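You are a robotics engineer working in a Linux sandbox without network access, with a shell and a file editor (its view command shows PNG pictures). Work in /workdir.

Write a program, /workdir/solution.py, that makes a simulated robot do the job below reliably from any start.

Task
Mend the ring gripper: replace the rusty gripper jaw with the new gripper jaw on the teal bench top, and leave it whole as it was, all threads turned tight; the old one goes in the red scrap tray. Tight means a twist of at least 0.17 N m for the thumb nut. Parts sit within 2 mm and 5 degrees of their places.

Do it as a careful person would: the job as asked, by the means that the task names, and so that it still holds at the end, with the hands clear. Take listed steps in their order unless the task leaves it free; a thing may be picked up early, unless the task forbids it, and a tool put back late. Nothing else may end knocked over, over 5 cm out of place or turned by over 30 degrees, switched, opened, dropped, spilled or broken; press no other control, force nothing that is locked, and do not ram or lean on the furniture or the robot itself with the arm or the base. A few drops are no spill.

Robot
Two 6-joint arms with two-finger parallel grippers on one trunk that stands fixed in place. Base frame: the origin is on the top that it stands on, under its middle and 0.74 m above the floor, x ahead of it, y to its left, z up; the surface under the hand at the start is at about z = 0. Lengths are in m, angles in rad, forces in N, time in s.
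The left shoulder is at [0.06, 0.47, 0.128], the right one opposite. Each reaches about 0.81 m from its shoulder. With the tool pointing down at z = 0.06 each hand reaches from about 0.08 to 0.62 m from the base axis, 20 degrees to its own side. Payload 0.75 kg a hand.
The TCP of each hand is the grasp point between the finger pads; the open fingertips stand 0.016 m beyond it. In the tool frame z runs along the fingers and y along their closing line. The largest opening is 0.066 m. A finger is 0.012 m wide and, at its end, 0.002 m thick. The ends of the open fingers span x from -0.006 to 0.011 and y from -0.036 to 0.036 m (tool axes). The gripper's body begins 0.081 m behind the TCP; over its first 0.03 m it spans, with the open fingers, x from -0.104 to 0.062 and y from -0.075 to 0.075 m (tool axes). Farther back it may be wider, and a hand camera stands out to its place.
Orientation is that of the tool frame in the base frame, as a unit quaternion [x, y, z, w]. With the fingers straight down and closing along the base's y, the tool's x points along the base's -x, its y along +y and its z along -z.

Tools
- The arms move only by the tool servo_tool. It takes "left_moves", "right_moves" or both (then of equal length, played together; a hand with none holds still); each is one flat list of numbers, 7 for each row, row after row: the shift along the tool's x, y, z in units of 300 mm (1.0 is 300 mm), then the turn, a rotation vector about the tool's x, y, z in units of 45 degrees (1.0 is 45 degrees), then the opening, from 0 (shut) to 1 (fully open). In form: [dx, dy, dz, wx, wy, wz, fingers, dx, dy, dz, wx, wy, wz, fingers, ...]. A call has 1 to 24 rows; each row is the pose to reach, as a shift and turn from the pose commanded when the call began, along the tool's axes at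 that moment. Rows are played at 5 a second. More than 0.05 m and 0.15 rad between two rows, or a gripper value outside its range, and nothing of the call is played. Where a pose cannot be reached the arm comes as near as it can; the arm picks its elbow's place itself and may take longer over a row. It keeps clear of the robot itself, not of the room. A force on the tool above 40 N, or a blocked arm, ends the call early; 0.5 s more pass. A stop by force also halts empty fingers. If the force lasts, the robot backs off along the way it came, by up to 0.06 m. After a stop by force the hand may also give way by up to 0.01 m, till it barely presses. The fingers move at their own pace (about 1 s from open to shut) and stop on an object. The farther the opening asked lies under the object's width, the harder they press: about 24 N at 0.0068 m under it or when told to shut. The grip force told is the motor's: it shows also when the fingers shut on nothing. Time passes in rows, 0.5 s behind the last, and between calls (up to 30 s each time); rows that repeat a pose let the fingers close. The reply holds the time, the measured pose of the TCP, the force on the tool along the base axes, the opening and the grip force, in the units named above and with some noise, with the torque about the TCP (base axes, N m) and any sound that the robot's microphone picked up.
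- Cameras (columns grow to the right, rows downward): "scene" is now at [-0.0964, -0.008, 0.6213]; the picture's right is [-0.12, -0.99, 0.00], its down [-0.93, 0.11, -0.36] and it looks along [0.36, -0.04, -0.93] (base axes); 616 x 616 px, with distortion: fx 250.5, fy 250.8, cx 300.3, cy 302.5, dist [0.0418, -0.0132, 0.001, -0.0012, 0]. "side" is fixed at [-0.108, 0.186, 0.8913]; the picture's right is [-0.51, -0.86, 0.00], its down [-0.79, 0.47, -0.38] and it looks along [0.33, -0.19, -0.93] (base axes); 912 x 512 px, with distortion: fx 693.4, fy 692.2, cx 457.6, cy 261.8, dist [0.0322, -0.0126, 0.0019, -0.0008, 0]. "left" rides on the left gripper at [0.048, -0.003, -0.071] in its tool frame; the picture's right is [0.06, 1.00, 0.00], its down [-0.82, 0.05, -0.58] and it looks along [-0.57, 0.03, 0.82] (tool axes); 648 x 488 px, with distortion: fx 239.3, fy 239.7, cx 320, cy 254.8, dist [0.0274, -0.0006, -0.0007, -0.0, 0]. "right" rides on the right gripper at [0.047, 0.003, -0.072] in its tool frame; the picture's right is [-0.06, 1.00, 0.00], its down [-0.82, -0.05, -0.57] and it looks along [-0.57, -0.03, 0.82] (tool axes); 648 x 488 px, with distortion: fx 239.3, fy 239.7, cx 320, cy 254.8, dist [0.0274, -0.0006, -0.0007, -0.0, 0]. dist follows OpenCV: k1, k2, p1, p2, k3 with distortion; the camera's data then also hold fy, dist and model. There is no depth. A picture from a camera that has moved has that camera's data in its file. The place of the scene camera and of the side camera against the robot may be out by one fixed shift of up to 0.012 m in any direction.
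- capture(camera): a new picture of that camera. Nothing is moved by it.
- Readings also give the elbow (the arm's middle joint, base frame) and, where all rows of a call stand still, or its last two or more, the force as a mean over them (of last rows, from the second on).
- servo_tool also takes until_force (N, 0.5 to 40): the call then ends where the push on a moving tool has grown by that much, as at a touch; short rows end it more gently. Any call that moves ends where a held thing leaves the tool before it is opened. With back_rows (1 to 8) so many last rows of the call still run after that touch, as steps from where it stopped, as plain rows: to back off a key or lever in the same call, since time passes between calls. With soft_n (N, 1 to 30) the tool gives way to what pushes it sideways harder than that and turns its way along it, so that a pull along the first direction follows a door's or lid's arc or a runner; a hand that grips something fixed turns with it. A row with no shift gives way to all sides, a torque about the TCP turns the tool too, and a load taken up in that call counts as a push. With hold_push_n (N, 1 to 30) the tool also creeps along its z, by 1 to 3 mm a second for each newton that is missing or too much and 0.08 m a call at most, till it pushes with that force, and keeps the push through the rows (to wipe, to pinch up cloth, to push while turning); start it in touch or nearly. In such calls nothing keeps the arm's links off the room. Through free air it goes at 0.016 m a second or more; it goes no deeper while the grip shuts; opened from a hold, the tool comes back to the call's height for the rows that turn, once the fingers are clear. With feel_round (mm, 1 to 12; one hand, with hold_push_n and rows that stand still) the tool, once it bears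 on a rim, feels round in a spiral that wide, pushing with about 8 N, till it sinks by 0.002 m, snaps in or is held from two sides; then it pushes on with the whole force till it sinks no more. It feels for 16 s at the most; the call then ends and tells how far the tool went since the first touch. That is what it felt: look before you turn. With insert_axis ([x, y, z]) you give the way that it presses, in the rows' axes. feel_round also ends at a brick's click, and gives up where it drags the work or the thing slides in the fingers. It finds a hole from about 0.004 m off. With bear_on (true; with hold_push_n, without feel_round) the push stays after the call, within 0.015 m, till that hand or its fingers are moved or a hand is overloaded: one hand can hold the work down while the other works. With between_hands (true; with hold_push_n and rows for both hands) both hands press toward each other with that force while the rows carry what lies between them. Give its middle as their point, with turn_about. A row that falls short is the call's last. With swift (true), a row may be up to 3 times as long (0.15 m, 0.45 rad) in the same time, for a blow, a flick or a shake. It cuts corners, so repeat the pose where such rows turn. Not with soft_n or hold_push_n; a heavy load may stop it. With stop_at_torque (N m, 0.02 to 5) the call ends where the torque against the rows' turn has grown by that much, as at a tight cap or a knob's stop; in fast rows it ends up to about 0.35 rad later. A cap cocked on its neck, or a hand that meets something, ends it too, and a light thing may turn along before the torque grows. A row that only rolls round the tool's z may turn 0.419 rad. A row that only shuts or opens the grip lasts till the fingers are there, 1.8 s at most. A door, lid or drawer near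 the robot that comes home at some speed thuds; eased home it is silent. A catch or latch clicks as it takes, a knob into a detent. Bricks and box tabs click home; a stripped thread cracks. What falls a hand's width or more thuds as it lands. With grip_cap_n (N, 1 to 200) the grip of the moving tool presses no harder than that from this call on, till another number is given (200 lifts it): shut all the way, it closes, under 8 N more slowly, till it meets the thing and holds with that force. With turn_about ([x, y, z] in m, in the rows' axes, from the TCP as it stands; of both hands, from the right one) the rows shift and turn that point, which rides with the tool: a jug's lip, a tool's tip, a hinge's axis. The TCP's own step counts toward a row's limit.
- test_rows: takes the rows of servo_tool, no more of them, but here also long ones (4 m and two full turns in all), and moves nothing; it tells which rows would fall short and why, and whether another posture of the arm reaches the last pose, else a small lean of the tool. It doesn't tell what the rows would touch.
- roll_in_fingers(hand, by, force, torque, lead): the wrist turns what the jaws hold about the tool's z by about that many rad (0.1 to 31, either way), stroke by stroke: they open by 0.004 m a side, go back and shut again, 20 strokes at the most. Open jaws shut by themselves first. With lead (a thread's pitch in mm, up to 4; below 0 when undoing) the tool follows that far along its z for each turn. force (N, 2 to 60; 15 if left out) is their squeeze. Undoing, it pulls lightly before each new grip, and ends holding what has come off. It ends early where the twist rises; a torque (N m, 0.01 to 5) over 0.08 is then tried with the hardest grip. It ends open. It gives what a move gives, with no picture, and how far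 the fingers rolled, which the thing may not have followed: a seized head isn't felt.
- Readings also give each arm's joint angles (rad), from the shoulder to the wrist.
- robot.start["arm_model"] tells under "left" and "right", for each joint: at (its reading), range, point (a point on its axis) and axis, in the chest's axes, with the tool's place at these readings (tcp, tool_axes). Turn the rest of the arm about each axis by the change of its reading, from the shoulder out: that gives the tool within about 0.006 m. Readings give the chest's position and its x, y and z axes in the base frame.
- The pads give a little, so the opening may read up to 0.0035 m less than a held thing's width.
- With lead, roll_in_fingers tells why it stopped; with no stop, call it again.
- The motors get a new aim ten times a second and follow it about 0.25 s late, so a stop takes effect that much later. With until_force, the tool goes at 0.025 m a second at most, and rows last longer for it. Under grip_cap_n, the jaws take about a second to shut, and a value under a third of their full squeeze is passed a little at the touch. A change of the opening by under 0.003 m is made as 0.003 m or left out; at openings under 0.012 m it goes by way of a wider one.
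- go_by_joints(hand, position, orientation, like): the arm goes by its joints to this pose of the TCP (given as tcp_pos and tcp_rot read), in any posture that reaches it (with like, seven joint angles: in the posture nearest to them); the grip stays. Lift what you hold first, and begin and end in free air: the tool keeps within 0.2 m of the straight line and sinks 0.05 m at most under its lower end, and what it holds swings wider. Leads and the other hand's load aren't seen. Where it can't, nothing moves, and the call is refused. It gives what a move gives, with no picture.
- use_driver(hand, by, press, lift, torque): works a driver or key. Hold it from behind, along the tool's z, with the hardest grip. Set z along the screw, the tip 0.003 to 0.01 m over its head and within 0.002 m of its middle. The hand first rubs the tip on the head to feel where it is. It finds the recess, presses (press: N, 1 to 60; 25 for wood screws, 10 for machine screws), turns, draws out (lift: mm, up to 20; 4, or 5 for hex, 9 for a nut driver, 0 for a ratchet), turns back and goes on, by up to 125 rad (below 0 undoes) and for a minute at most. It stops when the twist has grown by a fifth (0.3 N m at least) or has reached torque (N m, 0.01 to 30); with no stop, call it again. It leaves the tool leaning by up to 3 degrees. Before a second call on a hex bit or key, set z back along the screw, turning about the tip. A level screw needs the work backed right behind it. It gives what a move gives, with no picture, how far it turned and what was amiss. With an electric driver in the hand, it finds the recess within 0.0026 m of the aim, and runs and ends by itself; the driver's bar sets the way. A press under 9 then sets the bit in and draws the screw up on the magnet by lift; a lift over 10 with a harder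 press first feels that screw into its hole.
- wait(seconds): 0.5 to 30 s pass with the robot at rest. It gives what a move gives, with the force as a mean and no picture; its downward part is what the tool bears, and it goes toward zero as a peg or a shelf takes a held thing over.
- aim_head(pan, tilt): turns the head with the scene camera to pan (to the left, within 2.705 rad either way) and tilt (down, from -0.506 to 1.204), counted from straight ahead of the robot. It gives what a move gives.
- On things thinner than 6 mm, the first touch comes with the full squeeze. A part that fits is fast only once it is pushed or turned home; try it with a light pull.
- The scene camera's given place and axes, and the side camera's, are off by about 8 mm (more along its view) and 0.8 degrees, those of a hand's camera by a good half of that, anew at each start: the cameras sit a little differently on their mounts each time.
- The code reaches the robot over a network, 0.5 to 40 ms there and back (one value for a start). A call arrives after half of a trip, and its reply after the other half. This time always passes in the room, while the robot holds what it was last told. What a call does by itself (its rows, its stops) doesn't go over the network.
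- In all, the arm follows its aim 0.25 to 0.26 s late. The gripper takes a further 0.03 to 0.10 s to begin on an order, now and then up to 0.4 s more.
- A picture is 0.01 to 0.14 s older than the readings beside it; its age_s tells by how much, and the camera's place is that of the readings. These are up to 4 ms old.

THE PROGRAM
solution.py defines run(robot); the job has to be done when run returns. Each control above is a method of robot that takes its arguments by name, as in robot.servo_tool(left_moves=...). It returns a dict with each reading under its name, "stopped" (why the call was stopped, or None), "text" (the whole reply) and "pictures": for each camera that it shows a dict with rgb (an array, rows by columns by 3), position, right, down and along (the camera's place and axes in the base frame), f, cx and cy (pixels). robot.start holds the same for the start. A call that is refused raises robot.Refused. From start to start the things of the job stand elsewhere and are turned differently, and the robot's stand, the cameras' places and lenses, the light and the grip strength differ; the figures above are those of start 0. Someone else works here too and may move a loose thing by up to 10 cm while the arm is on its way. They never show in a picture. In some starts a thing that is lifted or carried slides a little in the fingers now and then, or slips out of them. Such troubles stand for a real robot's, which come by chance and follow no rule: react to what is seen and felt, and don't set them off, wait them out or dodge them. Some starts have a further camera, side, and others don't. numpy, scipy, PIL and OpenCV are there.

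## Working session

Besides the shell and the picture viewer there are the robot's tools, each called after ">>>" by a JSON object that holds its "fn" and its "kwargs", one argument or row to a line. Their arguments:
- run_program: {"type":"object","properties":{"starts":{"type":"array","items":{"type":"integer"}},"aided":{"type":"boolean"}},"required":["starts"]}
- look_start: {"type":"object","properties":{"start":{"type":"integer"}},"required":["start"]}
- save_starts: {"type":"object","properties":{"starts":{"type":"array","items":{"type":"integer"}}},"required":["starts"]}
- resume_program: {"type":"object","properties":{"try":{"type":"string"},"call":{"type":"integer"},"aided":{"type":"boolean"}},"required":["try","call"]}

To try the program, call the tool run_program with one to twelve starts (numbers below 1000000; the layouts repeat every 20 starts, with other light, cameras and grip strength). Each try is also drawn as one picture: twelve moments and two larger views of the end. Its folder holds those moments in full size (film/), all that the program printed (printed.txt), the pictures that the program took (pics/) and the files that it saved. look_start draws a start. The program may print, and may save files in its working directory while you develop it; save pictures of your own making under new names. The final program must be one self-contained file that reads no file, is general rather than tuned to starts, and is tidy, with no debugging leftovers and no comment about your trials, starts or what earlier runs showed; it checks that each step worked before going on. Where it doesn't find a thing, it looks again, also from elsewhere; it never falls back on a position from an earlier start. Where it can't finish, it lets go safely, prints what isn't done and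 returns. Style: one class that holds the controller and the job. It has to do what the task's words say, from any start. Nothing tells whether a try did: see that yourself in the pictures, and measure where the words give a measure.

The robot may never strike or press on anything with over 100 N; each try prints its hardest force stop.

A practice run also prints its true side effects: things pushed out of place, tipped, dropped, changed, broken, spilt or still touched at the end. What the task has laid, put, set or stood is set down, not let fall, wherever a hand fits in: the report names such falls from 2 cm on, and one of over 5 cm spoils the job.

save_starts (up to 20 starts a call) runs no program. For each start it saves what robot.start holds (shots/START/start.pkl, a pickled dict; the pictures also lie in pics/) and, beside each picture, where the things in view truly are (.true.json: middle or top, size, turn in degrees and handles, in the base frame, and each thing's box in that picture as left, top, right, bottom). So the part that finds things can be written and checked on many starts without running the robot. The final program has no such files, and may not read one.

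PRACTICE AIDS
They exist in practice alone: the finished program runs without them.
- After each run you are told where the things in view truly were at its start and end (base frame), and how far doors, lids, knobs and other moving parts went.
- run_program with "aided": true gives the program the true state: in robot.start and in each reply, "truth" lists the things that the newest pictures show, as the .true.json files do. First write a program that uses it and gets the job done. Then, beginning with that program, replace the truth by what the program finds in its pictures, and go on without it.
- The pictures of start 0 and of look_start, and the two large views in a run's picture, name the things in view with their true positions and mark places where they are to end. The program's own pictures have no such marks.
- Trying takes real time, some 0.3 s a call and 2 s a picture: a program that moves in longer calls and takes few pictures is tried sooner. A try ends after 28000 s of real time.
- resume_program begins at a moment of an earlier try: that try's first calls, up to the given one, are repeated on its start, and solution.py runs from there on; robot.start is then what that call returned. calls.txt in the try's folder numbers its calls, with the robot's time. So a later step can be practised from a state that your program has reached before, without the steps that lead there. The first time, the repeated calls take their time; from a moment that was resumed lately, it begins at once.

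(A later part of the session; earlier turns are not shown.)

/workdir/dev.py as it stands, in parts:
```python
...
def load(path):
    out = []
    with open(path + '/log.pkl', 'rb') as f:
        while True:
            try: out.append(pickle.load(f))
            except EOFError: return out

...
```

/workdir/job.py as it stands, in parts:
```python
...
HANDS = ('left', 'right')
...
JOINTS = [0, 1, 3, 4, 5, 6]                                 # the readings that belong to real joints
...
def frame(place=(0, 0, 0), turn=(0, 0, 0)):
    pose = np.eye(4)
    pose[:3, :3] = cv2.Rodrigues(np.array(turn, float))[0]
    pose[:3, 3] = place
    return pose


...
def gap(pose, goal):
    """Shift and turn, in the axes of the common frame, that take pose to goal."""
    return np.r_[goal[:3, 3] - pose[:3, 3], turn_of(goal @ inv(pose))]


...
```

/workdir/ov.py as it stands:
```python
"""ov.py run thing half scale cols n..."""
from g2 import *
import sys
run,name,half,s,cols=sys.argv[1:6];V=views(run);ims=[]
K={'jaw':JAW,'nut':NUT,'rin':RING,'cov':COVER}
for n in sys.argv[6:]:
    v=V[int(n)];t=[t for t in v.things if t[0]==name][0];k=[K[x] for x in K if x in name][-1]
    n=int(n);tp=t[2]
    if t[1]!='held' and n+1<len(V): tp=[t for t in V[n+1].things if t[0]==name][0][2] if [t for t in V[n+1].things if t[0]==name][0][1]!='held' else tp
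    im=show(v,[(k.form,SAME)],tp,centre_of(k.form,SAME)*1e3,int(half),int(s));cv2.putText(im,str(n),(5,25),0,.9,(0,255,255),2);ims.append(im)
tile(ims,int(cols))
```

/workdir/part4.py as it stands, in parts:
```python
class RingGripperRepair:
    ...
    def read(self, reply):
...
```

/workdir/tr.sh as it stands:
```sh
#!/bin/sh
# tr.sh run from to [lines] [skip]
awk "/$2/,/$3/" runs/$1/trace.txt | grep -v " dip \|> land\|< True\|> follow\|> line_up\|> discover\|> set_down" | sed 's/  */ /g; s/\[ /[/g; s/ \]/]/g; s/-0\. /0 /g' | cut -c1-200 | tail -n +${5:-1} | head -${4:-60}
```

```bash
cd /workdir && cat > drift.py <<'EOF'
import sys,glob,numpy as np
from dev import load
from job import *
np.set_printoptions(suppress=True,precision=1,linewidth=200)
def meas(b,h):
    x,y,z,w=b[h+'_tcp_rot'];s=norm((x,y,z));return frame(b[h+'_tcp_pos'],np.array((x,y,z))*2*np.arctan2(s,w)/max(s,1e-9))
def series(run):
    L=load(run);cmd={h:meas(L[0][2],h) for h in HANDS};n=0;out=[]
    for kind,a,b,c in L:
        if kind=='mark': continue
        n+=kind!='start'
        if kind!='servo_tool': continue
        h='left' if 'left_moves' in a else 'right';r=np.reshape(a[h+'_moves'],(-1,7))
        cmd[h]=cmd[h]@frame(r[-1,:3]*.3,r[-1,3:6]*np.pi/4);m=meas(b,h);g=gap(cmd[h],m)
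        st=bool(b['stopped'] or 'out of reach' in b['text'])
        out.append((n,h[0],len(r),np.r_[g[:3]*1e3,np.degrees(g[3:])],st,np.round(b[h+'_joint angles'],2)[JOINTS].tolist(),round(r[-1,5]*np.pi/4,2),r[-1,6]))
        if st: cmd[h]=m
    return out
if len(sys.argv)==2:
    for run in sorted(glob.glob(f'runs/{sys.argv[1]}_*')):
        S=[s for s in series(run) if not s[4]]
        rot=np.array([norm(s[3][3:]) for s in S]);pos=np.array([norm(s[3][:3]) for s in S])
        print(run,'rot',np.percentile(rot,[50,90,99,100]),'pos',np.percentile(pos,[50,90,99,100]),'first >3deg',[s[0] for s,r in zip(S,rot) if r>3][:6])
else:
    for s in series('runs/'+sys.argv[1]):
        if int(sys.argv[2])<=s[0]<=int(sys.argv[3]): print(*s[:4],'STOP' if s[4] else '',*s[5:7],round(s[7],2))
EOF
python drift.py 025; python drift.py 024; python drift.py 025_start20 880 935
```

```text
runs/025_start10 rot [0.9 1.8 2.6 3. ] pos [ 5.8 12.7 18.9 23.3] first >3deg [825]
runs/025_start15 rot [1.  2.2 3.2 3.7] pos [ 4.5 11.1 21.7 31.5] first >3deg [56, 62, 68, 142, 149, 155]
runs/025_start17 rot [1.  2.1 3.1 3.6] pos [ 5.2 13.1 20.1 24.6] first >3deg [664, 670, 681, 778, 784, 790]
runs/025_start18 rot [1.1 2.2 3.  3.5] pos [ 5.2 14.1 22.1 26.5] first >3deg [142, 149, 157, 227, 235, 242]
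runs/025_start20 rot [1.3 3.7 4.6 5.6] pos [ 6.2 16.7 23.9 26.8] first >3deg [150, 160, 232, 677, 843, 844]
runs/025_start21 rot [1.1 2.  2.7 3.2] pos [ 5.1 11.8 19.7 24.1] first >3deg [242, 248, 256]
runs/025_start26 rot [1.1 2.1 3.1 3.5] pos [ 5.8 14.7 21.3 25.7] first >3deg [163, 169, 253, 678, 684, 690]
runs/025_start27 rot [1.  2.  2.9 3.4] pos [ 5.9 15.1 22.  26.5] first >3deg [595, 600, 612, 617, 622]
runs/025_start32 rot [1.  2.  2.9 3.2] pos [ 5.5 13.6 21.1 24.9] first >3deg [164, 248, 852, 957, 991]
runs/025_start33 rot [1.  2.  3.1 3.5] pos [ 5.2 13.7 19.6 24.5] first >3deg [732, 740, 824, 831, 839, 844]
runs/025_start34 rot [1.2 2.1 3.  3.6] pos [ 5.3 12.2 21.3 28.3] first >3deg [60, 68, 74, 572, 742, 754]
runs/025_start8 rot [1.  1.7 3.  3.4] pos [ 4.5  9.5 20.4 29.4] first >3deg [181, 187, 193, 201, 208, 215]
runs/024_start1 rot [1.1 2.3 3.2 3.6] pos [ 5.3 14.1 20.2 24.1] first >3deg [900, 907, 913, 919, 925, 931]
runs/024_start11 rot [1.  1.8 2.5 2.9] pos [ 4.5 10.3 18.8 21.7] first >3deg []
runs/024_start15 rot [1.2 2.8 3.4 3.6] pos [ 6.  17.9 25.1 31.4] first >3deg [55, 62, 71, 143, 149, 155]
runs/024_start16 rot [1.1 2.1 3.  3.2] pos [ 5.9 14.8 22.  28.1] first >3deg [58, 65, 72, 478, 611, 751]
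runs/024_start19 rot [1.4 2.8 4.2 5.5] pos [ 4.8 13.  20.7 23.6] first >3deg [63, 70, 141, 148, 155, 237]
runs/024_start2 rot [1.  2.  2.7 3.1] pos [ 5.3 11.8 20.5 24.2] first >3deg [233]
runs/024_start3 rot [1.1 2.2 3.  3.4] pos [ 4.8 13.5 23.5 30.7] first >3deg [55, 147, 154, 391, 423, 426]
runs/024_start4 rot [1.2 2.3 3.3 4.1] pos [ 5.3 12.2 20.  23.9] first >3deg [246, 253, 595, 601, 703, 710]
runs/024_start5 rot [0.9 2.  2.9 3.5] pos [ 4.6 12.2 21.3 27.5] first >3deg [143, 151, 157, 374, 392, 394]
runs/024_start8 rot [0.9 1.7 2.7 3.3] pos [ 4.4 11.2 18.9 30.8] first >3deg [57, 63, 70, 429, 431]
runs/024_start9 rot [0.8 1.8 2.7 3.2] pos [ 4.6 11.4 19.5 26.4] first >3deg [354]
880 l 1 [-3.6 -5.2 -3.6 -1.1  0.3  3. ]  [1.46, 0.44, 1.39, -0.02, 1.36, 0.16] -0.0 0.48
881 l 2 [-3.  -5.2 -3.5 -1.   0.1  3. ]  [1.46, 0.43, 1.39, -0.03, 1.36, 0.16] -0.0 0.0
882 l 1 [-4.6 -5.  -3.6 -0.9  0.2  4.4]  [1.46, 0.43, 1.39, -0.02, 1.36, -0.22] 0.4 0.0
883 l 1 [-2.9 -3.9 -3.6 -0.7  0.2  2.9]  [1.46, 0.43, 1.39, -0.02, 1.36, -0.22] -0.02 0.0
884 l 2 [-2.8 -3.9 -3.7 -0.7  0.2  2.9]  [1.46, 0.43, 1.39, -0.02, 1.36, -0.22] -0.0 0.48
885 l 1 [-2.8 -4.4 -3.  -0.9  0.2  3.3]  [1.46, 0.43, 1.39, -0.02, 1.36, -0.22] 0.01 0.48
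886 l 2 [-2.5 -4.4 -2.7 -1.   0.3  3.3]  [1.46, 0.43, 1.39, -0.02, 1.36, -0.22] 0.0 0.64
887 l 5 [ -3.1  -4.5 -13.    0.2   0.4   3.2]  [1.46, 0.41, 1.3, -0.03, 1.47, -0.23] 0.01 0.64
889 l 12 [-2.1 -7.3 -8.8 -0.2  0.1  3.1]  [1.5, 0.38, 1.37, -0.02, 1.42, 1.38] -1.58 0.64
890 l 2 [-2.5 -7.4 -8.8 -0.3 -0.   3.2]  [1.5, 0.38, 1.37, -0.02, 1.42, 1.38] -0.0 1.0
892 l 2 [-2.4 -7.4 -8.7 -0.3 -0.   3.2]  [1.5, 0.38, 1.37, -0.02, 1.42, 1.38] -0.0 0.48
893 l 13 [-17.6  -0.5  -9.8  -1.4   1.1   2.4]  [0.82, -0.14, 2.08, 0.02, 1.23, 2.33] -1.65 0.48
894 l 4 [-17.5  -1.2  -0.2  -2.7   0.2   3.1]  [0.8, -0.04, 2.16, 0.01, 1.07, 2.33] -0.0 0.48
896 l 3 [-17.   -1.2  -0.7  -2.7   0.2   3.2]  [0.8, 0.01, 2.17, -0.01, 1.01, 2.34] 0.01 0.48
897 l 2 [-16.8  -2.8   1.3  -2.9  -0.2   2.9]  [0.8, 0.04, 2.17, -0.02, 0.97, 2.34] -0.0 0.48
898 l 2 [-13.7  -1.9   1.9  -2.9  -0.7   3.1]  [0.79, 0.06, 2.17, -0.02, 0.93, 2.34] 0.0 0.48
899 l 4 [-10.7  -7.4   8.7  -4.1  -1.1   3.5]  [0.8, 0.08, 2.19, -0.01, 0.9, 2.33] 0.02 0.48
901 l 2 [-10.9  -7.9   8.6  -4.2  -1.2   3.5]  [0.8, 0.08, 2.19, -0.0, 0.9, 2.33] 0.0 0.47
902 l 6 [-19.    4.1 -13.8  -1.2   1.3   3.1]  [0.8, -0.12, 2.04, -0.02, 1.26, 2.34] -0.02 0.47
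903 l 12 [-16.5   3.1  -8.7  -1.6   0.8   4. ]  [1.3, -0.09, 2.22, -0.9, 1.3, 1.98] 1.17 0.47
904 l 4 [-17.9  -0.5   0.3  -2.9  -0.1   3.6]  [1.3, 0.09, 2.32, -0.99, 1.13, 2.19] 0.04 0.47
906 l 4 [-18.6   5.2 -13.4  -0.8   0.7   3. ]  [1.3, -0.07, 2.21, -0.92, 1.33, 1.98] -0.05 0.47
907 l 7 [-18.2   2.7  -8.7  -1.2   0.8   3. ]  [0.86, -0.18, 2.1, -0.18, 1.16, 1.1] 0.11 0.47
908 l 4 [-16.5  -0.    1.1  -2.6  -0.1   3.1]  [0.87, -0.04, 2.2, -0.18, 0.96, 1.14] 0.01 0.47
910 l 4 [-19.7   5.5 -12.4  -1.2   1.2   3. ]  [0.87, -0.18, 2.09, -0.16, 1.2, 1.09] -0.01 0.47
911 l 8 [-15.9   3.4  -8.2  -1.3   0.9   3.6]  [1.32, -0.1, 2.26, -0.96, 1.25, 1.99] -0.04 0.47
912 l 4 [-18.5   0.6   0.7  -2.7  -0.1   3.4]  [1.32, 0.08, 2.36, -1.08, 1.1, 2.22] 0.05 0.47
914 l 2 [-16.9  -0.8  -1.6  -2.8   0.4   3.4]  [1.37, 0.16, 2.39, -1.18, 1.14, 2.39] -0.0 0.47
915 l 3 [-17.8  -0.9  -0.7  -2.8  -0.1   3.2]  [1.36, 0.18, 2.41, -1.22, 1.1, 2.46] -0.01 0.47
916 l 2 [-17.1  -2.8  -0.9  -2.7   0.1   3.1]  [1.36, 0.21, 2.42, -1.24, 1.08, 2.5] -0.0 0.47
917 l 3 [-16.7  -2.7  -0.6  -3.   -0.1   3.2]  [1.36, 0.25, 2.43, -1.27, 1.05, 2.56] -0.0 0.47
919 l 1 [-15.9  -2.8  -0.7  -3.   -0.2   3.2]  [1.36, 0.25, 2.43, -1.26, 1.05, 2.54] 0.01 0.47
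920 l 2 [-16.   -2.6  -0.9  -2.9  -0.1   3.2]  [1.36, 0.25, 2.43, -1.26, 1.05, 2.54] 0.0 0.0
921 l 9 [-17.9   4.4 -11.3  -0.7   0.8   3.3]  [1.36, 0.17, 2.41, -1.2, 1.1, 2.43] -0.04 0.0
923 l 4 [-18.7   5.5 -12.4  -1.1   0.6   2.8]  [1.36, -0.1, 2.33, -1.09, 1.27, 2.11] -0.01 0.0
924 l 7 [-18.3   3.5  -4.2  -2.4   0.2   2.5]  [1.24, 0.11, 1.96, -0.61, 1.64, 2.38] -0.49 0.0
925 l 3 [-16.8  -1.3  -0.8  -2.8   0.1   3.2]  [1.25, 0.26, 2.03, -0.6, 1.47, 2.49] 0.04 0.0
927 l 3 [-17.   -1.7  -2.4  -2.7   0.4   3.4]  [1.26, 0.3, 2.04, -0.61, 1.44, 2.52] -0.0 0.0
928 l 2 [-16.3  -2.8  -1.5  -2.8   0.4   3.5]  [1.26, 0.33, 2.04, -0.61, 1.43, 2.54] -0.0 0.0
929 l 2 [-16.9  -3.5  -1.7  -2.8   0.2   3.5]  [1.27, 0.35, 2.05, -0.62, 1.4, 2.57] 0.0 0.0
930 l 2 [-17.8  -4.9  -1.3  -3.1   0.1   2.9]  [1.27, 0.37, 2.06, -0.63, 1.38, 2.58] -0.0 0.0
931 l 1 [-17.6  -0.5  -2.5  -2.4   0.    3.4]  [1.27, 0.38, 2.06, -0.63, 1.38, 2.58] 0.01 0.0
932 l 1 [-17.3  -1.1  -1.2  -2.4  -0.    3.4]  [1.27, 0.39, 2.05, -0.63, 1.38, 2.58] 0.0 0.0
933 l 1 [-17.2  -1.6  -0.   -2.5  -0.2   3.5]  [1.27, 0.39, 2.05, -0.63, 1.38, 2.58] 0.0 0.0
934 l 1 [-16.7  -2.2   1.   -2.7  -0.2   3.3]  [1.27, 0.39, 2.05, -0.63, 1.38, 2.58] 0.0 0.0
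935 l 1 [-18.5  -0.5  -4.9  -2.    0.3   3.3]  [1.27, 0.39, 2.05, -0.63, 1.38, 2.57] -0.01 0.0
```

```bash
cd /workdir && python drift.py 025_start20 822 848; python - <<'EOF'
import re,glob,numpy as np
np.set_printoptions(suppress=True,precision=1,linewidth=200)
for run in sorted(glob.glob('runs/02[45]_*')):
    S=[]
    for l in open(run+'/trace.txt'):
        m=re.search(r'sag \[(.*?)\]',l)
        if m: S.append([int(l.split()[0])]+[float(x) for x in m.group(1).split()])
    S=np.array(S);print(run[5:],'min',S[:,1:].min(0),'max',S[:,1:].max(0),'first500 absmax',np.abs(S[S[:,0]<500,1:]).max(0))
EOF
```

```text
822 l 15 [ 1.1 -0.1 -3.2  0.5 -0.  -0.2]  [1.46, 0.43, 1.39, -0.03, 1.37, 2.82] 0.55 0.48
823 l 1 [ 1.  -1.  -3.   0.2  0.1  0.4]  [1.46, 0.43, 1.4, -0.03, 1.36, 2.84] -0.01 0.48
824 l 2 [ 0.2 -0.8 -3.5  0.2  0.2  0.4]  [1.46, 0.43, 1.4, -0.03, 1.36, 2.84] 0.0 0.0
825 l 15 [-0.1 -1.3 -3.4  0.2  0.1  1. ]  [1.46, 0.43, 1.4, -0.03, 1.36, -2.91] -0.52 0.0
826 l 1 [ 1.   0.7 -5.2  0.6  0.   0.4]  [1.46, 0.43, 1.4, -0.03, 1.36, -2.91] -0.01 0.0
827 l 2 [ 1.1  0.7 -5.3  0.6  0.   0.4]  [1.46, 0.43, 1.4, -0.03, 1.36, -2.91] 0.0 0.48
828 l 15 [ 1.3 -0.2 -2.8  0.4 -0.   0. ]  [1.46, 0.43, 1.4, -0.03, 1.37, 2.82] 0.54 0.48
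829 l 1 [ 0.2 -0.3 -2.7  0.5 -0.   0.1]  [1.45, 0.43, 1.4, -0.02, 1.38, 2.83] -0.02 0.48
830 l 1 [ 0.3  0.1 -2.6  0.6 -0.   0.6]  [1.45, 0.43, 1.4, -0.02, 1.38, 2.84] -0.0 0.48
831 l 2 [ 0.1 -0.7 -2.7  0.4  0.1  0.5]  [1.45, 0.43, 1.4, -0.01, 1.37, 2.84] -0.0 0.0
832 l 15 [-0.  -0.7 -3.   0.6 -0.1  1.3]  [1.46, 0.43, 1.4, -0.02, 1.37, -2.91] -0.52 0.0
833 l 1 [ 0.9  1.6 -5.1  0.9  0.1  0.5]  [1.46, 0.43, 1.4, -0.02, 1.37, -2.91] -0.01 0.0
834 l 2 [ 1.   1.4 -5.2  0.7  0.1  0.5]  [1.46, 0.43, 1.4, -0.02, 1.37, -2.91] -0.0 0.48
835 l 15 [ 0.9 -0.5 -2.7  0.3  0.2 -0.2]  [1.46, 0.43, 1.39, -0.01, 1.37, 2.82] 0.54 0.48
836 l 1 [ 1.2 -1.1 -2.7  0.2 -0.   0.8]  [1.46, 0.43, 1.4, -0.02, 1.36, 2.84] -0.0 0.48
837 l 1 [ 1.2 -1.5 -3.   0.1 -0.   0.9]  [1.46, 0.43, 1.4, -0.02, 1.36, 2.83] 0.01 0.48
838 l 2 [ 1.2 -1.3 -3.2  0.1 -0.   0.6]  [1.46, 0.43, 1.4, -0.02, 1.36, 2.83] 0.0 0.0
839 l 13 [ 4.8  5.5 -3.6  0.3 -5.7 80.9] STOP [1.45, 0.43, 1.41, -0.03, 1.39, -0.61] -1.44 0.0
840 l 1 [ 0.9  1.2 -5.3  0.9 -0.2  2.8]  [1.45, 0.43, 1.41, -0.03, 1.39, -0.58] 0.01 0.0
841 l 2 [ 1.2  0.9 -5.4  0.7 -0.3  2.6]  [1.45, 0.43, 1.41, -0.03, 1.39, -0.58] 0.0 0.48
842 l 2 [-3.  -5.  -4.1 -0.8  0.1  2.8]  [1.46, 0.43, 1.4, -0.02, 1.36, 0.16] -0.73 0.48
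843 l 1 [-2.7 -3.9 -3.8 -0.5  0.1  3.2]  [1.46, 0.43, 1.4, -0.02, 1.33, 0.2] -0.03 0.48
844 l 1 [-3.2 -5.8 -3.6 -1.1  0.2  3.5]  [1.46, 0.43, 1.4, -0.02, 1.33, 0.19] 0.01 0.48
845 l 1 [-3.1 -5.  -3.4 -0.8  0.   3.5]  [1.46, 0.43, 1.4, -0.02, 1.34, 0.18] 0.01 0.48
846 l 2 [-2.7 -5.1 -3.3 -1.   0.   3.2]  [1.46, 0.43, 1.4, -0.03, 1.34, 0.18] 0.0 0.0
847 l 1 [-4.1 -5.5 -3.3 -1.1  0.1  4.6]  [1.46, 0.43, 1.4, -0.02, 1.34, -0.2] 0.4 0.0
848 l 1 [ 0.8 -1.7 -5.5 -0.1  0.1  2.8]  [1.46, 0.43, 1.4, -0.02, 1.34, -0.19] -0.04 0.0
024_start1 min [ -4. -13. -20.  -6.  -4. -37.] max [ 4.  0.  5. 16. 11.  3.] first500 absmax [ 3. 10. 13. 16.  5.  9.]
024_start11 min [ -5. -17.  -9.  -7.  -7. -16.] max [ 4.  3.  2. 25.  9. -0.] first500 absmax [ 5. 17.  9. 25.  9. 16.]
024_start15 min [ -4. -26. -11.   4.  -6. -14.] max [  1. -10.   1.  19.   4.  -1.] first500 absmax [ 4. 25. 11. 19.  6. 14.]
024_start16 min [ -5. -19. -13.  -3.  -7. -11.] max [ 4.  3.  6. 18.  8. 24.] first500 absmax [ 5. 18. 13. 18.  7. 11.]
024_start19 min [ -9. -19. -13.  -8.  -4. -23.] max [ 3. -2.  1. 26.  9.  1.] first500 absmax [ 7. 19. 13. 26.  9. 22.]
024_start2 min [ -5. -20.  -5.  -1.  -7. -11.] max [ 5. -2.  4. 14. 13. 20.] first500 absmax [ 5. 20.  4. 14.  7. 11.]
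024_start3 min [ -3. -18. -11.  -5.  -4. -11.] max [ 3. -1.  2. 18.  7. 15.] first500 absmax [ 3. 18. 11. 18.  4. 11.]
024_start4 min [ -3. -14. -15.  -8. -12. -32.] max [ 6.  2.  7. 22.  7. -0.] first500 absmax [ 3. 14.  7. 22. 12. 14.]
024_start5 min [ -4. -20. -13.  -5.  -4. -18.] max [ 5. -6.  2. 17.  6.  6.] first500 absmax [ 5. 20.  7. 17.  6. 13.]
024_start8 min [ -4. -16. -11. -15.  -5.  -9.] max [ 2. -5.  1. 19.  5.  9.] first500 absmax [ 4. 15. 11. 19.  5.  9.]
024_start9 min [ -2. -23.  -7.  -8.  -9. -14.] max [ 3.  1.  9. 12.  6.  4.] first500 absmax [ 3. 23.  9. 12.  9.  8.]
025_start10 min [ -2. -15.  -8.  -9.  -3. -10.] max [ 5. -2.  5. 15.  5. 15.] first500 absmax [ 5. 14.  5. 15.  4. 15.]
025_start15 min [ -7. -24.  -6.  -3.  -7. -19.] max [ 0. -5.  2. 22.  8.  1.] first500 absmax [ 3. 24.  6. 22.  7. 11.]
025_start17 min [ -5. -16. -16.  -4.  -7. -28.] max [ 3. -1.  7. 15.  4.  5.] first500 absmax [ 5. 16.  5. 15.  7. 16.]
025_start18 min [ -5. -19.  -9.  -2.  -7. -19.] max [ 2.  3.  2. 16.  2.  5.] first500 absmax [ 5. 19.  9. 16.  7. 14.]
025_start20 min [-34. -65. -61. -63. -42. -71.] max [ 4.  6. 62. 21. 34. -1.] first500 absmax [ 4. 20.  9. 21.  5. 18.]
025_start21 min [ -8. -16. -16.  -7.  -4. -18.] max [ 3.  2.  7. 19. 11.  7.] first500 absmax [ 8. 16.  6. 19.  4. 13.]
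025_start26 min [ -3. -17.  -5. -12.  -7. -24.] max [ 3. -1. 13. 16.  3.  9.] first500 absmax [ 3. 17.  6. 16.  5. 10.]
025_start27 min [ -5. -18.  -5.  -7.  -6. -14.] max [ 1.  1.  4. 18.  4.  0.] first500 absmax [ 4. 18.  5. 18.  4. 14.]
025_start32 min [ -4. -17. -15.  -4.  -8. -14.] max [ 3. -1.  8. 14.  7. -0.] first500 absmax [ 4. 17.  8. 14.  8. 13.]
025_start33 min [ -4. -21. -11.  -3.  -9. -18.] max [ 2. -5.  9. 21.  5.  3.] first500 absmax [ 4. 21.  9. 21.  9. 13.]
025_start34 min [ -8. -23. -13.  -6.  -6. -17.] max [ 3.  1.  9. 20.  5. 27.] first500 absmax [ 8. 21. 11. 20.  5. 17.]
025_start8 min [ -3. -19. -12. -18.  -4. -17.] max [ 4.  5.  5. 18.  7. 11.] first500 absmax [ 3. 19.  7. 18.  3. 10.]
```

```bash
cd /workdir && ./tr.sh 025_start10 "== take off the thumb nut 3" "== take off the guard" 75 | cut -c1-170; echo; ./tr.sh 025_start8 "== take off the thumb nut 3" "== take off the guard" 50 20 | cut -c1-190
```

```text
 187 273.3 == take off the thumb nut 3
 187 273.3 > take_off thumb nut 3
 187 273.3 > unscrew thumb nut 3
 187 273.3 > wrist_span thumb nut 3
 187 273.3 < [130. 460.] 
 187 273.3 > reach_nut thumb nut 3 2.269
 188 274.7 > travel [239.4 7. 139.]
 193 289.7 look#14 loc=True 0.80/406 corr [0.1 0.9 -0.9 0.1 0. 0.2]
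 197 292.8 look#15 loc=True 0.78/390 corr [-0.5 -0.1 0. -0.1 0 0.]
 197 292.8 < 0 
 201 296.4 roll 0.80 tq -0.07 w 0.0207 tool [-3.4 0.4 33.4]
 208 303.2 roll 1.60 tq -0.12 w 0.0207 tool [-3.2 -2.9 35.3]
 214 311.8 roll 5.76 tq -0.05 w 0.0207 tool [0.2 0.9 37.7]
 220 322.7 roll 5.76 tq -0.03 w 0.0209 tool [0.2 0.6 35.1]
 225 333.1 roll 5.76 tq -0.02 w 0.0209 tool [0.2 0.1 35.7]
 232 344.6 roll 5.76 tq 0.01 w 0.0207 tool [0.2 0.8 36.]
 232 344.6 > comes_off thumb nut 3
 233 345.4 < False 
 238 355.8 roll 5.76 tq -0.01 w 0.0209 tool [0.1 0.7 36.5]
 238 355.8 > comes_off thumb nut 3
 239 356.5 < False 
 244 365.8 roll 3.62 tq 0.0 w 0.0209 tool [1.2 -0.4 37.1]
 244 365.8 > comes_off thumb nut 3
 245 366.5 < False 
 252 377.3 roll 5.76 tq -0.02 w 0.0209 tool [0.3 0.8 34.3]
 252 377.3 > comes_off thumb nut 3
 253 378.0 < False 
 259 388.9 roll 5.76 tq 0.02 w 0.0209 tool [0.1 0.7 35.6]
 259 388.9 > comes_off thumb nut 3
 260 389.6 < False 
 266 400.4 roll 5.76 tq -0.03 w 0.0209 tool [0.5 0.7 35.5]
 266 400.4 > comes_off thumb nut 3
 267 401.2 < False 
 269 403.0 TROUBLE Trouble('the thumb nut 3 does not come off')
 269 403.0 > take_off thumb nut 3
 269 403.0 > unscrew thumb nut 3
 269 403.0 > wrist_span thumb nut 3
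 269 403.0 < [130. 460.] 
 269 403.0 > reach_nut thumb nut 3 2.269
 269 403.0 > travel [239.4 7. 139.]
 274 417.7 look#16 loc=True 0.79/340 corr [0.7 -0.1 -0.3 0.1 0.2 0.1]
 274 417.7 accept thumb nut 3 True 0.74/53 [-0.7 0.2 -1.5 -0.3 0.1 0.] at [38.2 -22.5 73.5 -0.3 0.1 0.] true-est [0.7 0.4 1.5] yaw -3.0 tilt 0/0
 279 422.5 look#17 loc=True 0.78/329 corr [-0.6 0 0.1 -0.1 -0.1 -0.1]
 279 422.5 < 0.006 
 286 428.5 roll 0.80 tq -0.01 w 0.0198 tool [-4.8 1.7 34.5]
 286 428.5 > comes_off thumb nut 3
 289 430.8 look#18 loc=True 0.81/208 corr [0.6 0.2 -0.3 0.1 0.2 0.1]
 load 0.72/36x5 held [4.9 1.1 26.5] tilt [-0.2 -2.1] to seat [0. 1.3 35.4 -2. -0.1 0.6] true-est [-0.9 -0.2 -0.4] yaw 43.0 tilt 4/2
 289 430.8 > put_aside thumb nut 3
 289 430.8 > travel [255.2 160.6 76.5]
 292 434.2 look#19 loc=True 0.91/48 corr [-0.1 0.8 0.8 -0.1 -0.3 -0.1]
 load 0.73/37x5 held [4.8 1.6 26.8] tilt [-0.4 -2.8] true-est [-0.4 -0.7 -1.] yaw 43.0 tilt 2/1
 303 443.5 > leave thumb nut 3
 307 447.1 look#20 loc=True 0.88/37 corr [0.2 -0.1 -0.4 0. 0.1 0.1]
 307 447.1 accept thumb nut 3 True 0.92/71 [-0.1 -0.3 2.5 0. -0.2 -0.] at [57.8 130.6 0.2 0.1 0.2 0.4] true-est [-0.9 -0.5 -0.2] yaw 43.0 tilt 0/0
 307 447.1 == True 120 calls 134 s
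 307 447.1 == take off the guard ring

 295 380.9 > comes_off thumb nut 3
 296 381.6 < False 
 302 391.4 roll 3.62 tq -0.08 w 0.0206 tool [1.4 -1.3 36.3]
 302 391.4 > comes_off thumb nut 3
 303 392.1 < False 
 309 401.8 roll 5.76 tq -0.04 w 0.0208 tool [0.1 0.5 34.9]
 309 401.8 > comes_off thumb nut 3
 311 404.7 !! stopped in row 7 (left hand): the held thing left the tool; the commanded pose is now the measured one
 311 404.7 TROUBLE Trouble('the thumb nut 3 slipped out of the fingers')
 313 406.8 > take_off thumb nut 3
 313 406.8 > find thumb nut 3
 313 406.8 > visit [136.7 57.1 0.]
 313 406.8 > travel [133.1 76.7 120.5]
 317 415.1 look#16 loc=True 0.84/429 corr [-0.1 0.1 0.3 0.2 0 0.]
 317 415.1 accept thumb nut 3 True 0.92/72 [0.9 1.1 -32.1 1.2 -0.1 -0.5] at [39.4 -22.6 74.6 -0.1 -0.3 -0.5] true-est [-0.3 -0.4 0.4] yaw 68.0 tilt 0/0
 317 415.1 > fetch thumb nut 3
 318 417.6 > travel [137.9 59.1 153.6]
 322 425.0 look#17 loc=True 0.82/417 corr [0. 0.4 0. -0.1 0. 0.]
 322 425.0 accept thumb nut 3 True 0.95/69 [-0.2 0.2 1.1 0.1 0.1 0.] at [39.2 -22.4 75.7 0. -0.2 -0.5] true-est [-0.2 -0.6 -0.7] yaw 68.0 tilt 0/0
 328 430.0 look#18 loc=True 0.82/305 corr [0. -0.3 -0.2 -0.2 0.1 -0.]
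 328 430.0 accept thumb nut 3 True 0.90/69 [0.2 0.3 -0.7 0.2 -0.3 0.] at [39.5 -22.2 75. 0.2 -0.5 -0.5] true-est [-0.3 -0.8 -0.] yaw 68.0 tilt 0/1
 328 430.0 grip rank 0 lean 0 left [1.4 0.3 1.6 -0.1 1.2 2.5]
 329 431.4 > comes_off thumb nut 3
 330 432.1 < False 
 330 432.1 TROUBLE Trouble('the thumb nut 3 is still on its thread')
 332 433.9 > take_off thumb nut 3
 332 433.9 > unscrew thumb nut 3
 332 433.9 > wrist_span thumb nut 3
 332 433.9 < [110. 440.] 
 332 433.9 > reach_nut thumb nut 3 1.92
 333 434.9 > travel [137. 59.6 139.]
 338 449.2 look#19 loc=True 0.83/309 corr [0. 0 0.1 0. 0. 0.]
 338 449.2 accept thumb nut 3 True 0.95/74 [-0.2 0. -0.4 -0.5 0.5 -0.1] at [39.3 -22.1 74.7 -0.3 0 -0.6] true-est [-0.3 0.1 0.3] yaw 68.0 tilt 0/0
 343 453.3 look#20 loc=True 0.80/263 corr [0.1 -0.1 0.2 0.1 -0.1 -0.1]
 343 453.3 < 0.006 
 347 456.8 roll 0.80 tq 0.04 w 0.0208 tool [-3.3 2. 36.3]
 347 456.8 > comes_off thumb nut 3
 350 459.3 look#21 loc=True 0.82/232 corr [0.3 0.1 -0.2 0 0.1 0.1]
 load 0.88/44x5 held [3.9 0.3 29.5] tilt [-0.2 -0.4] to seat [0.6 -1.3 40.1 -1.3 -0.3 0.2] true-est [-0.7 0. -0.1] yaw 113.0 tilt 2/1
 350 459.3 > put_aside thumb nut 3
 350 459.3 > travel [116.6 221.7 79.5]
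 353 462.5 look#22 loc=True 0.70/69 corr [-0.2 0.8 -0.7 0.1 -0.1 -0.]
 load 0.86/44x5 held [4. 0.2 29.3] tilt [-0.1 -0.5] true-est [0.8 -0.7 -0.5] yaw 113.0 tilt 0/0
 362 470.1 > leave thumb nut 3
 366 473.5 look#23 loc=True 0.75/54 corr [0.2 -0.2 0. 0.2 -0.1 -0.]
 366 473.5 accept thumb nut 3 True 0.93/69 [-0.3 0. -0.4 0.3 -0.1 -0.] at [21. 138.6 -0.4 0 0.1 0.1] true-est [0.9 -0.6 0.4] yaw 112.0 tilt 0/0
 366 473.5 == True 124 calls 147 s
 366 473.5 == take off the guard ring
```

```bash
cd /workdir && grep -A1 "> comes_off" runs/025_start10/trace.txt | grep dip | sed 's/  */ /g; s/\[ /[/g' | head -24 | cut -c1-120; python - <<'EOF'
import re,glob,numpy as np
T=[];F=[]
for run in sorted(glob.glob('runs/02[45]_*')):
    L=open(run+'/trace.txt').read().split('\n');turn=0;out=[]
    for i,l in enumerate(L):
        if '> unscrew' in l: turn=0
        m=re.search(r'roll (\d\S*) tq',l)
        if m: turn+=float(m.group(1))
        if '> comes_off' in l and 'dip' in L[i+1]:
            z=float(re.search(r'moved \[(.*?)\]',L[i+1]).group(1).split()[2]);(T if z>2 else F).append(z)
            if z>2 and turn: out.append(round(turn/6.283,1));turn=0
    print(run[5:],out,end='; ')
print();print('true',np.percentile(T,[0,5,25,50,100]),'false',np.percentile(F,[0,50,75,90,95,100]))
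EOF
```

```text
 58 91.8 dip -8.0 moved [-0.3 -0.1 0.2] F [4.8 -15.4 -12.7] sag [-2. -4. -0. 8. -0. -6.] fr 20
 65 103.6 dip -8.0 moved [-0.3 -0.1 0.3] F [4.4 -14.9 -10.3] sag [-2. -4. -0. 4. -1. -2.] fr 20
 73 114.9 dip -8.0 moved [-0.2 -0. 0.2] F [5.7 -19. -5.7] sag [-1. -4. -0. 6. -0. -1.] fr 20
 80 125.5 dip -8.0 moved [-0. -0.4 7.9] F [2.6 -8.7 -2.9] sag [-1. -4. -0. 7. 2. -3.] fr 20
 144 214.2 dip -8.0 moved [-0.2 -0. 0.1] F [3.2 -13.4 -8.9] sag [-1. -6. -1. 10. -0. -3.] fr 16
 150 225.0 dip -8.0 moved [-0.2 -0.1 0.1] F [2.9 -12. -9.3] sag [-1. -6. -1. 10. -0. -3.] fr 16
 157 236.0 dip -8.0 moved [-0.3 -0.1 0.1] F [4.2 -14.2 -7. ] sag [-1. -5. -1. 10. -0. -1.] fr 16
 163 245.7 dip -8.0 moved [-0.1 -0.1 0.8] F [2.8 -5.2 -4.5] sag [-1. -5. -1. 10. -0. -1.] fr 16
 170 257.5 dip -8.0 moved [-0.2 -0.3 2.2] F [1.7 -4.3 -6. ] sag [-1. -7. -1. 9. -1. -3.] fr 15
 233 345.4 dip -8.0 moved [-0.1 -0.1 0.1] F [8.4 -20.9 -0.5] sag [-0. -6. 2. 3. 2. 2.] fr 14
 239 356.5 dip -8.0 moved [-0.2 -0.1 0.1] F [5.7 -14.1 -3.7] sag [-0. -6. 2. 3. 2. 2.] fr 14
 245 366.5 dip -8.0 moved [-0.2 -0.1 0.2] F [6.7 -16.6 -4.7] sag [-0. -6. 2. 3. 2. 2.] fr 14
 253 378.0 dip -8.0 moved [-0.1 -0.2 0.7] F [5.3 -12.4 -2.2] sag [-0. -5. 2. 4. -2. 0.] fr 15
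 260 389.6 dip -8.0 moved [0.1 -0.4 0.9] F [3.1 -7.6 -1.4] sag [-0. -5. 2. 4. -2. -0.] fr 15
 267 401.2 dip -8.0 moved [-0.1 0.1 0.8] F [2.8 -7.5 -4.3] sag [-0. -4. 2. 5. -0. -2.] fr 15
 287 429.2 dip -8.0 moved [0. -0.1 4.9] F [3.2 -7.2 -5.4] sag [1. -11. 4. 4. -0. -2.] fr 19
 663 802.8 dip -8.0 moved [-0.2 -0.1 0.2] F [6.3 -14. -8.9] sag [2. -9. -1. 6. 4. -1.] fr 16
 779 948.6 dip -8.0 moved [-0.4 -0.1 0.2] F [3.5 -16.2 -11.4] sag [0. -15. 5. 0. -3. -9.] fr 19
1025 1238.0 dip -8.0 moved [-0.4 -0.2 0.2] F [5.1 -13.6 -10.4] sag [-1. -10. -1. 3. 1. -0.] fr 21
024_start1 [6.5, 6.5, 6.5]; 024_start11 [6.5, 6.5, 6.5]; 024_start15 [6.5, 6.5, 6.5]; 024_start16 [6.5, 6.5, 6.5]; 024_start19 [6.4, 6.5, 6.4]; 024_start2 [6.4, 6.5, 6.5]; 024_start3 [6.5, 6.5, 6.5]; 024_start4 [6.5, 6.5, 6.5]; 024_start5 [6.5, 6.5, 6.5]; 024_start8 [6.5, 6.2, 6.5]; 024_start9 [6.5, 6.5, 6.4]; 025_start10 [6.5, 7.4, 0.1]; 025_start15 [6.5, 6.5, 6.5]; 025_start17 [6.5, 6.5, 6.5]; 025_start18 [6.5, 6.5, 6.5]; 025_start20 [6.5, 6.5, 6.5]; 025_start21 [6.5, 6.5, 6.5]; 025_start26 [6.5, 6.5, 6.5]; 025_start27 [6.5, 6.5, 6.5]; 025_start32 [6.5, 6.5, 6.5]; 025_start33 [6.5, 6.5, 6.5]; 025_start34 [6.5, 6.4, 6.4]; 025_start8 [6.5, 6.2, 6.5, 0.1]; 
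true [2.2   3.235 5.425 6.45  9.3  ] false [-0.3  0.   0.1  0.2  0.3  0.9]
```

```bash
cd /workdir && python ov.py 025_start20 "thumb nut 3" 60 5 3 114 115 116 117 121 122
```

```text
(no output)
```

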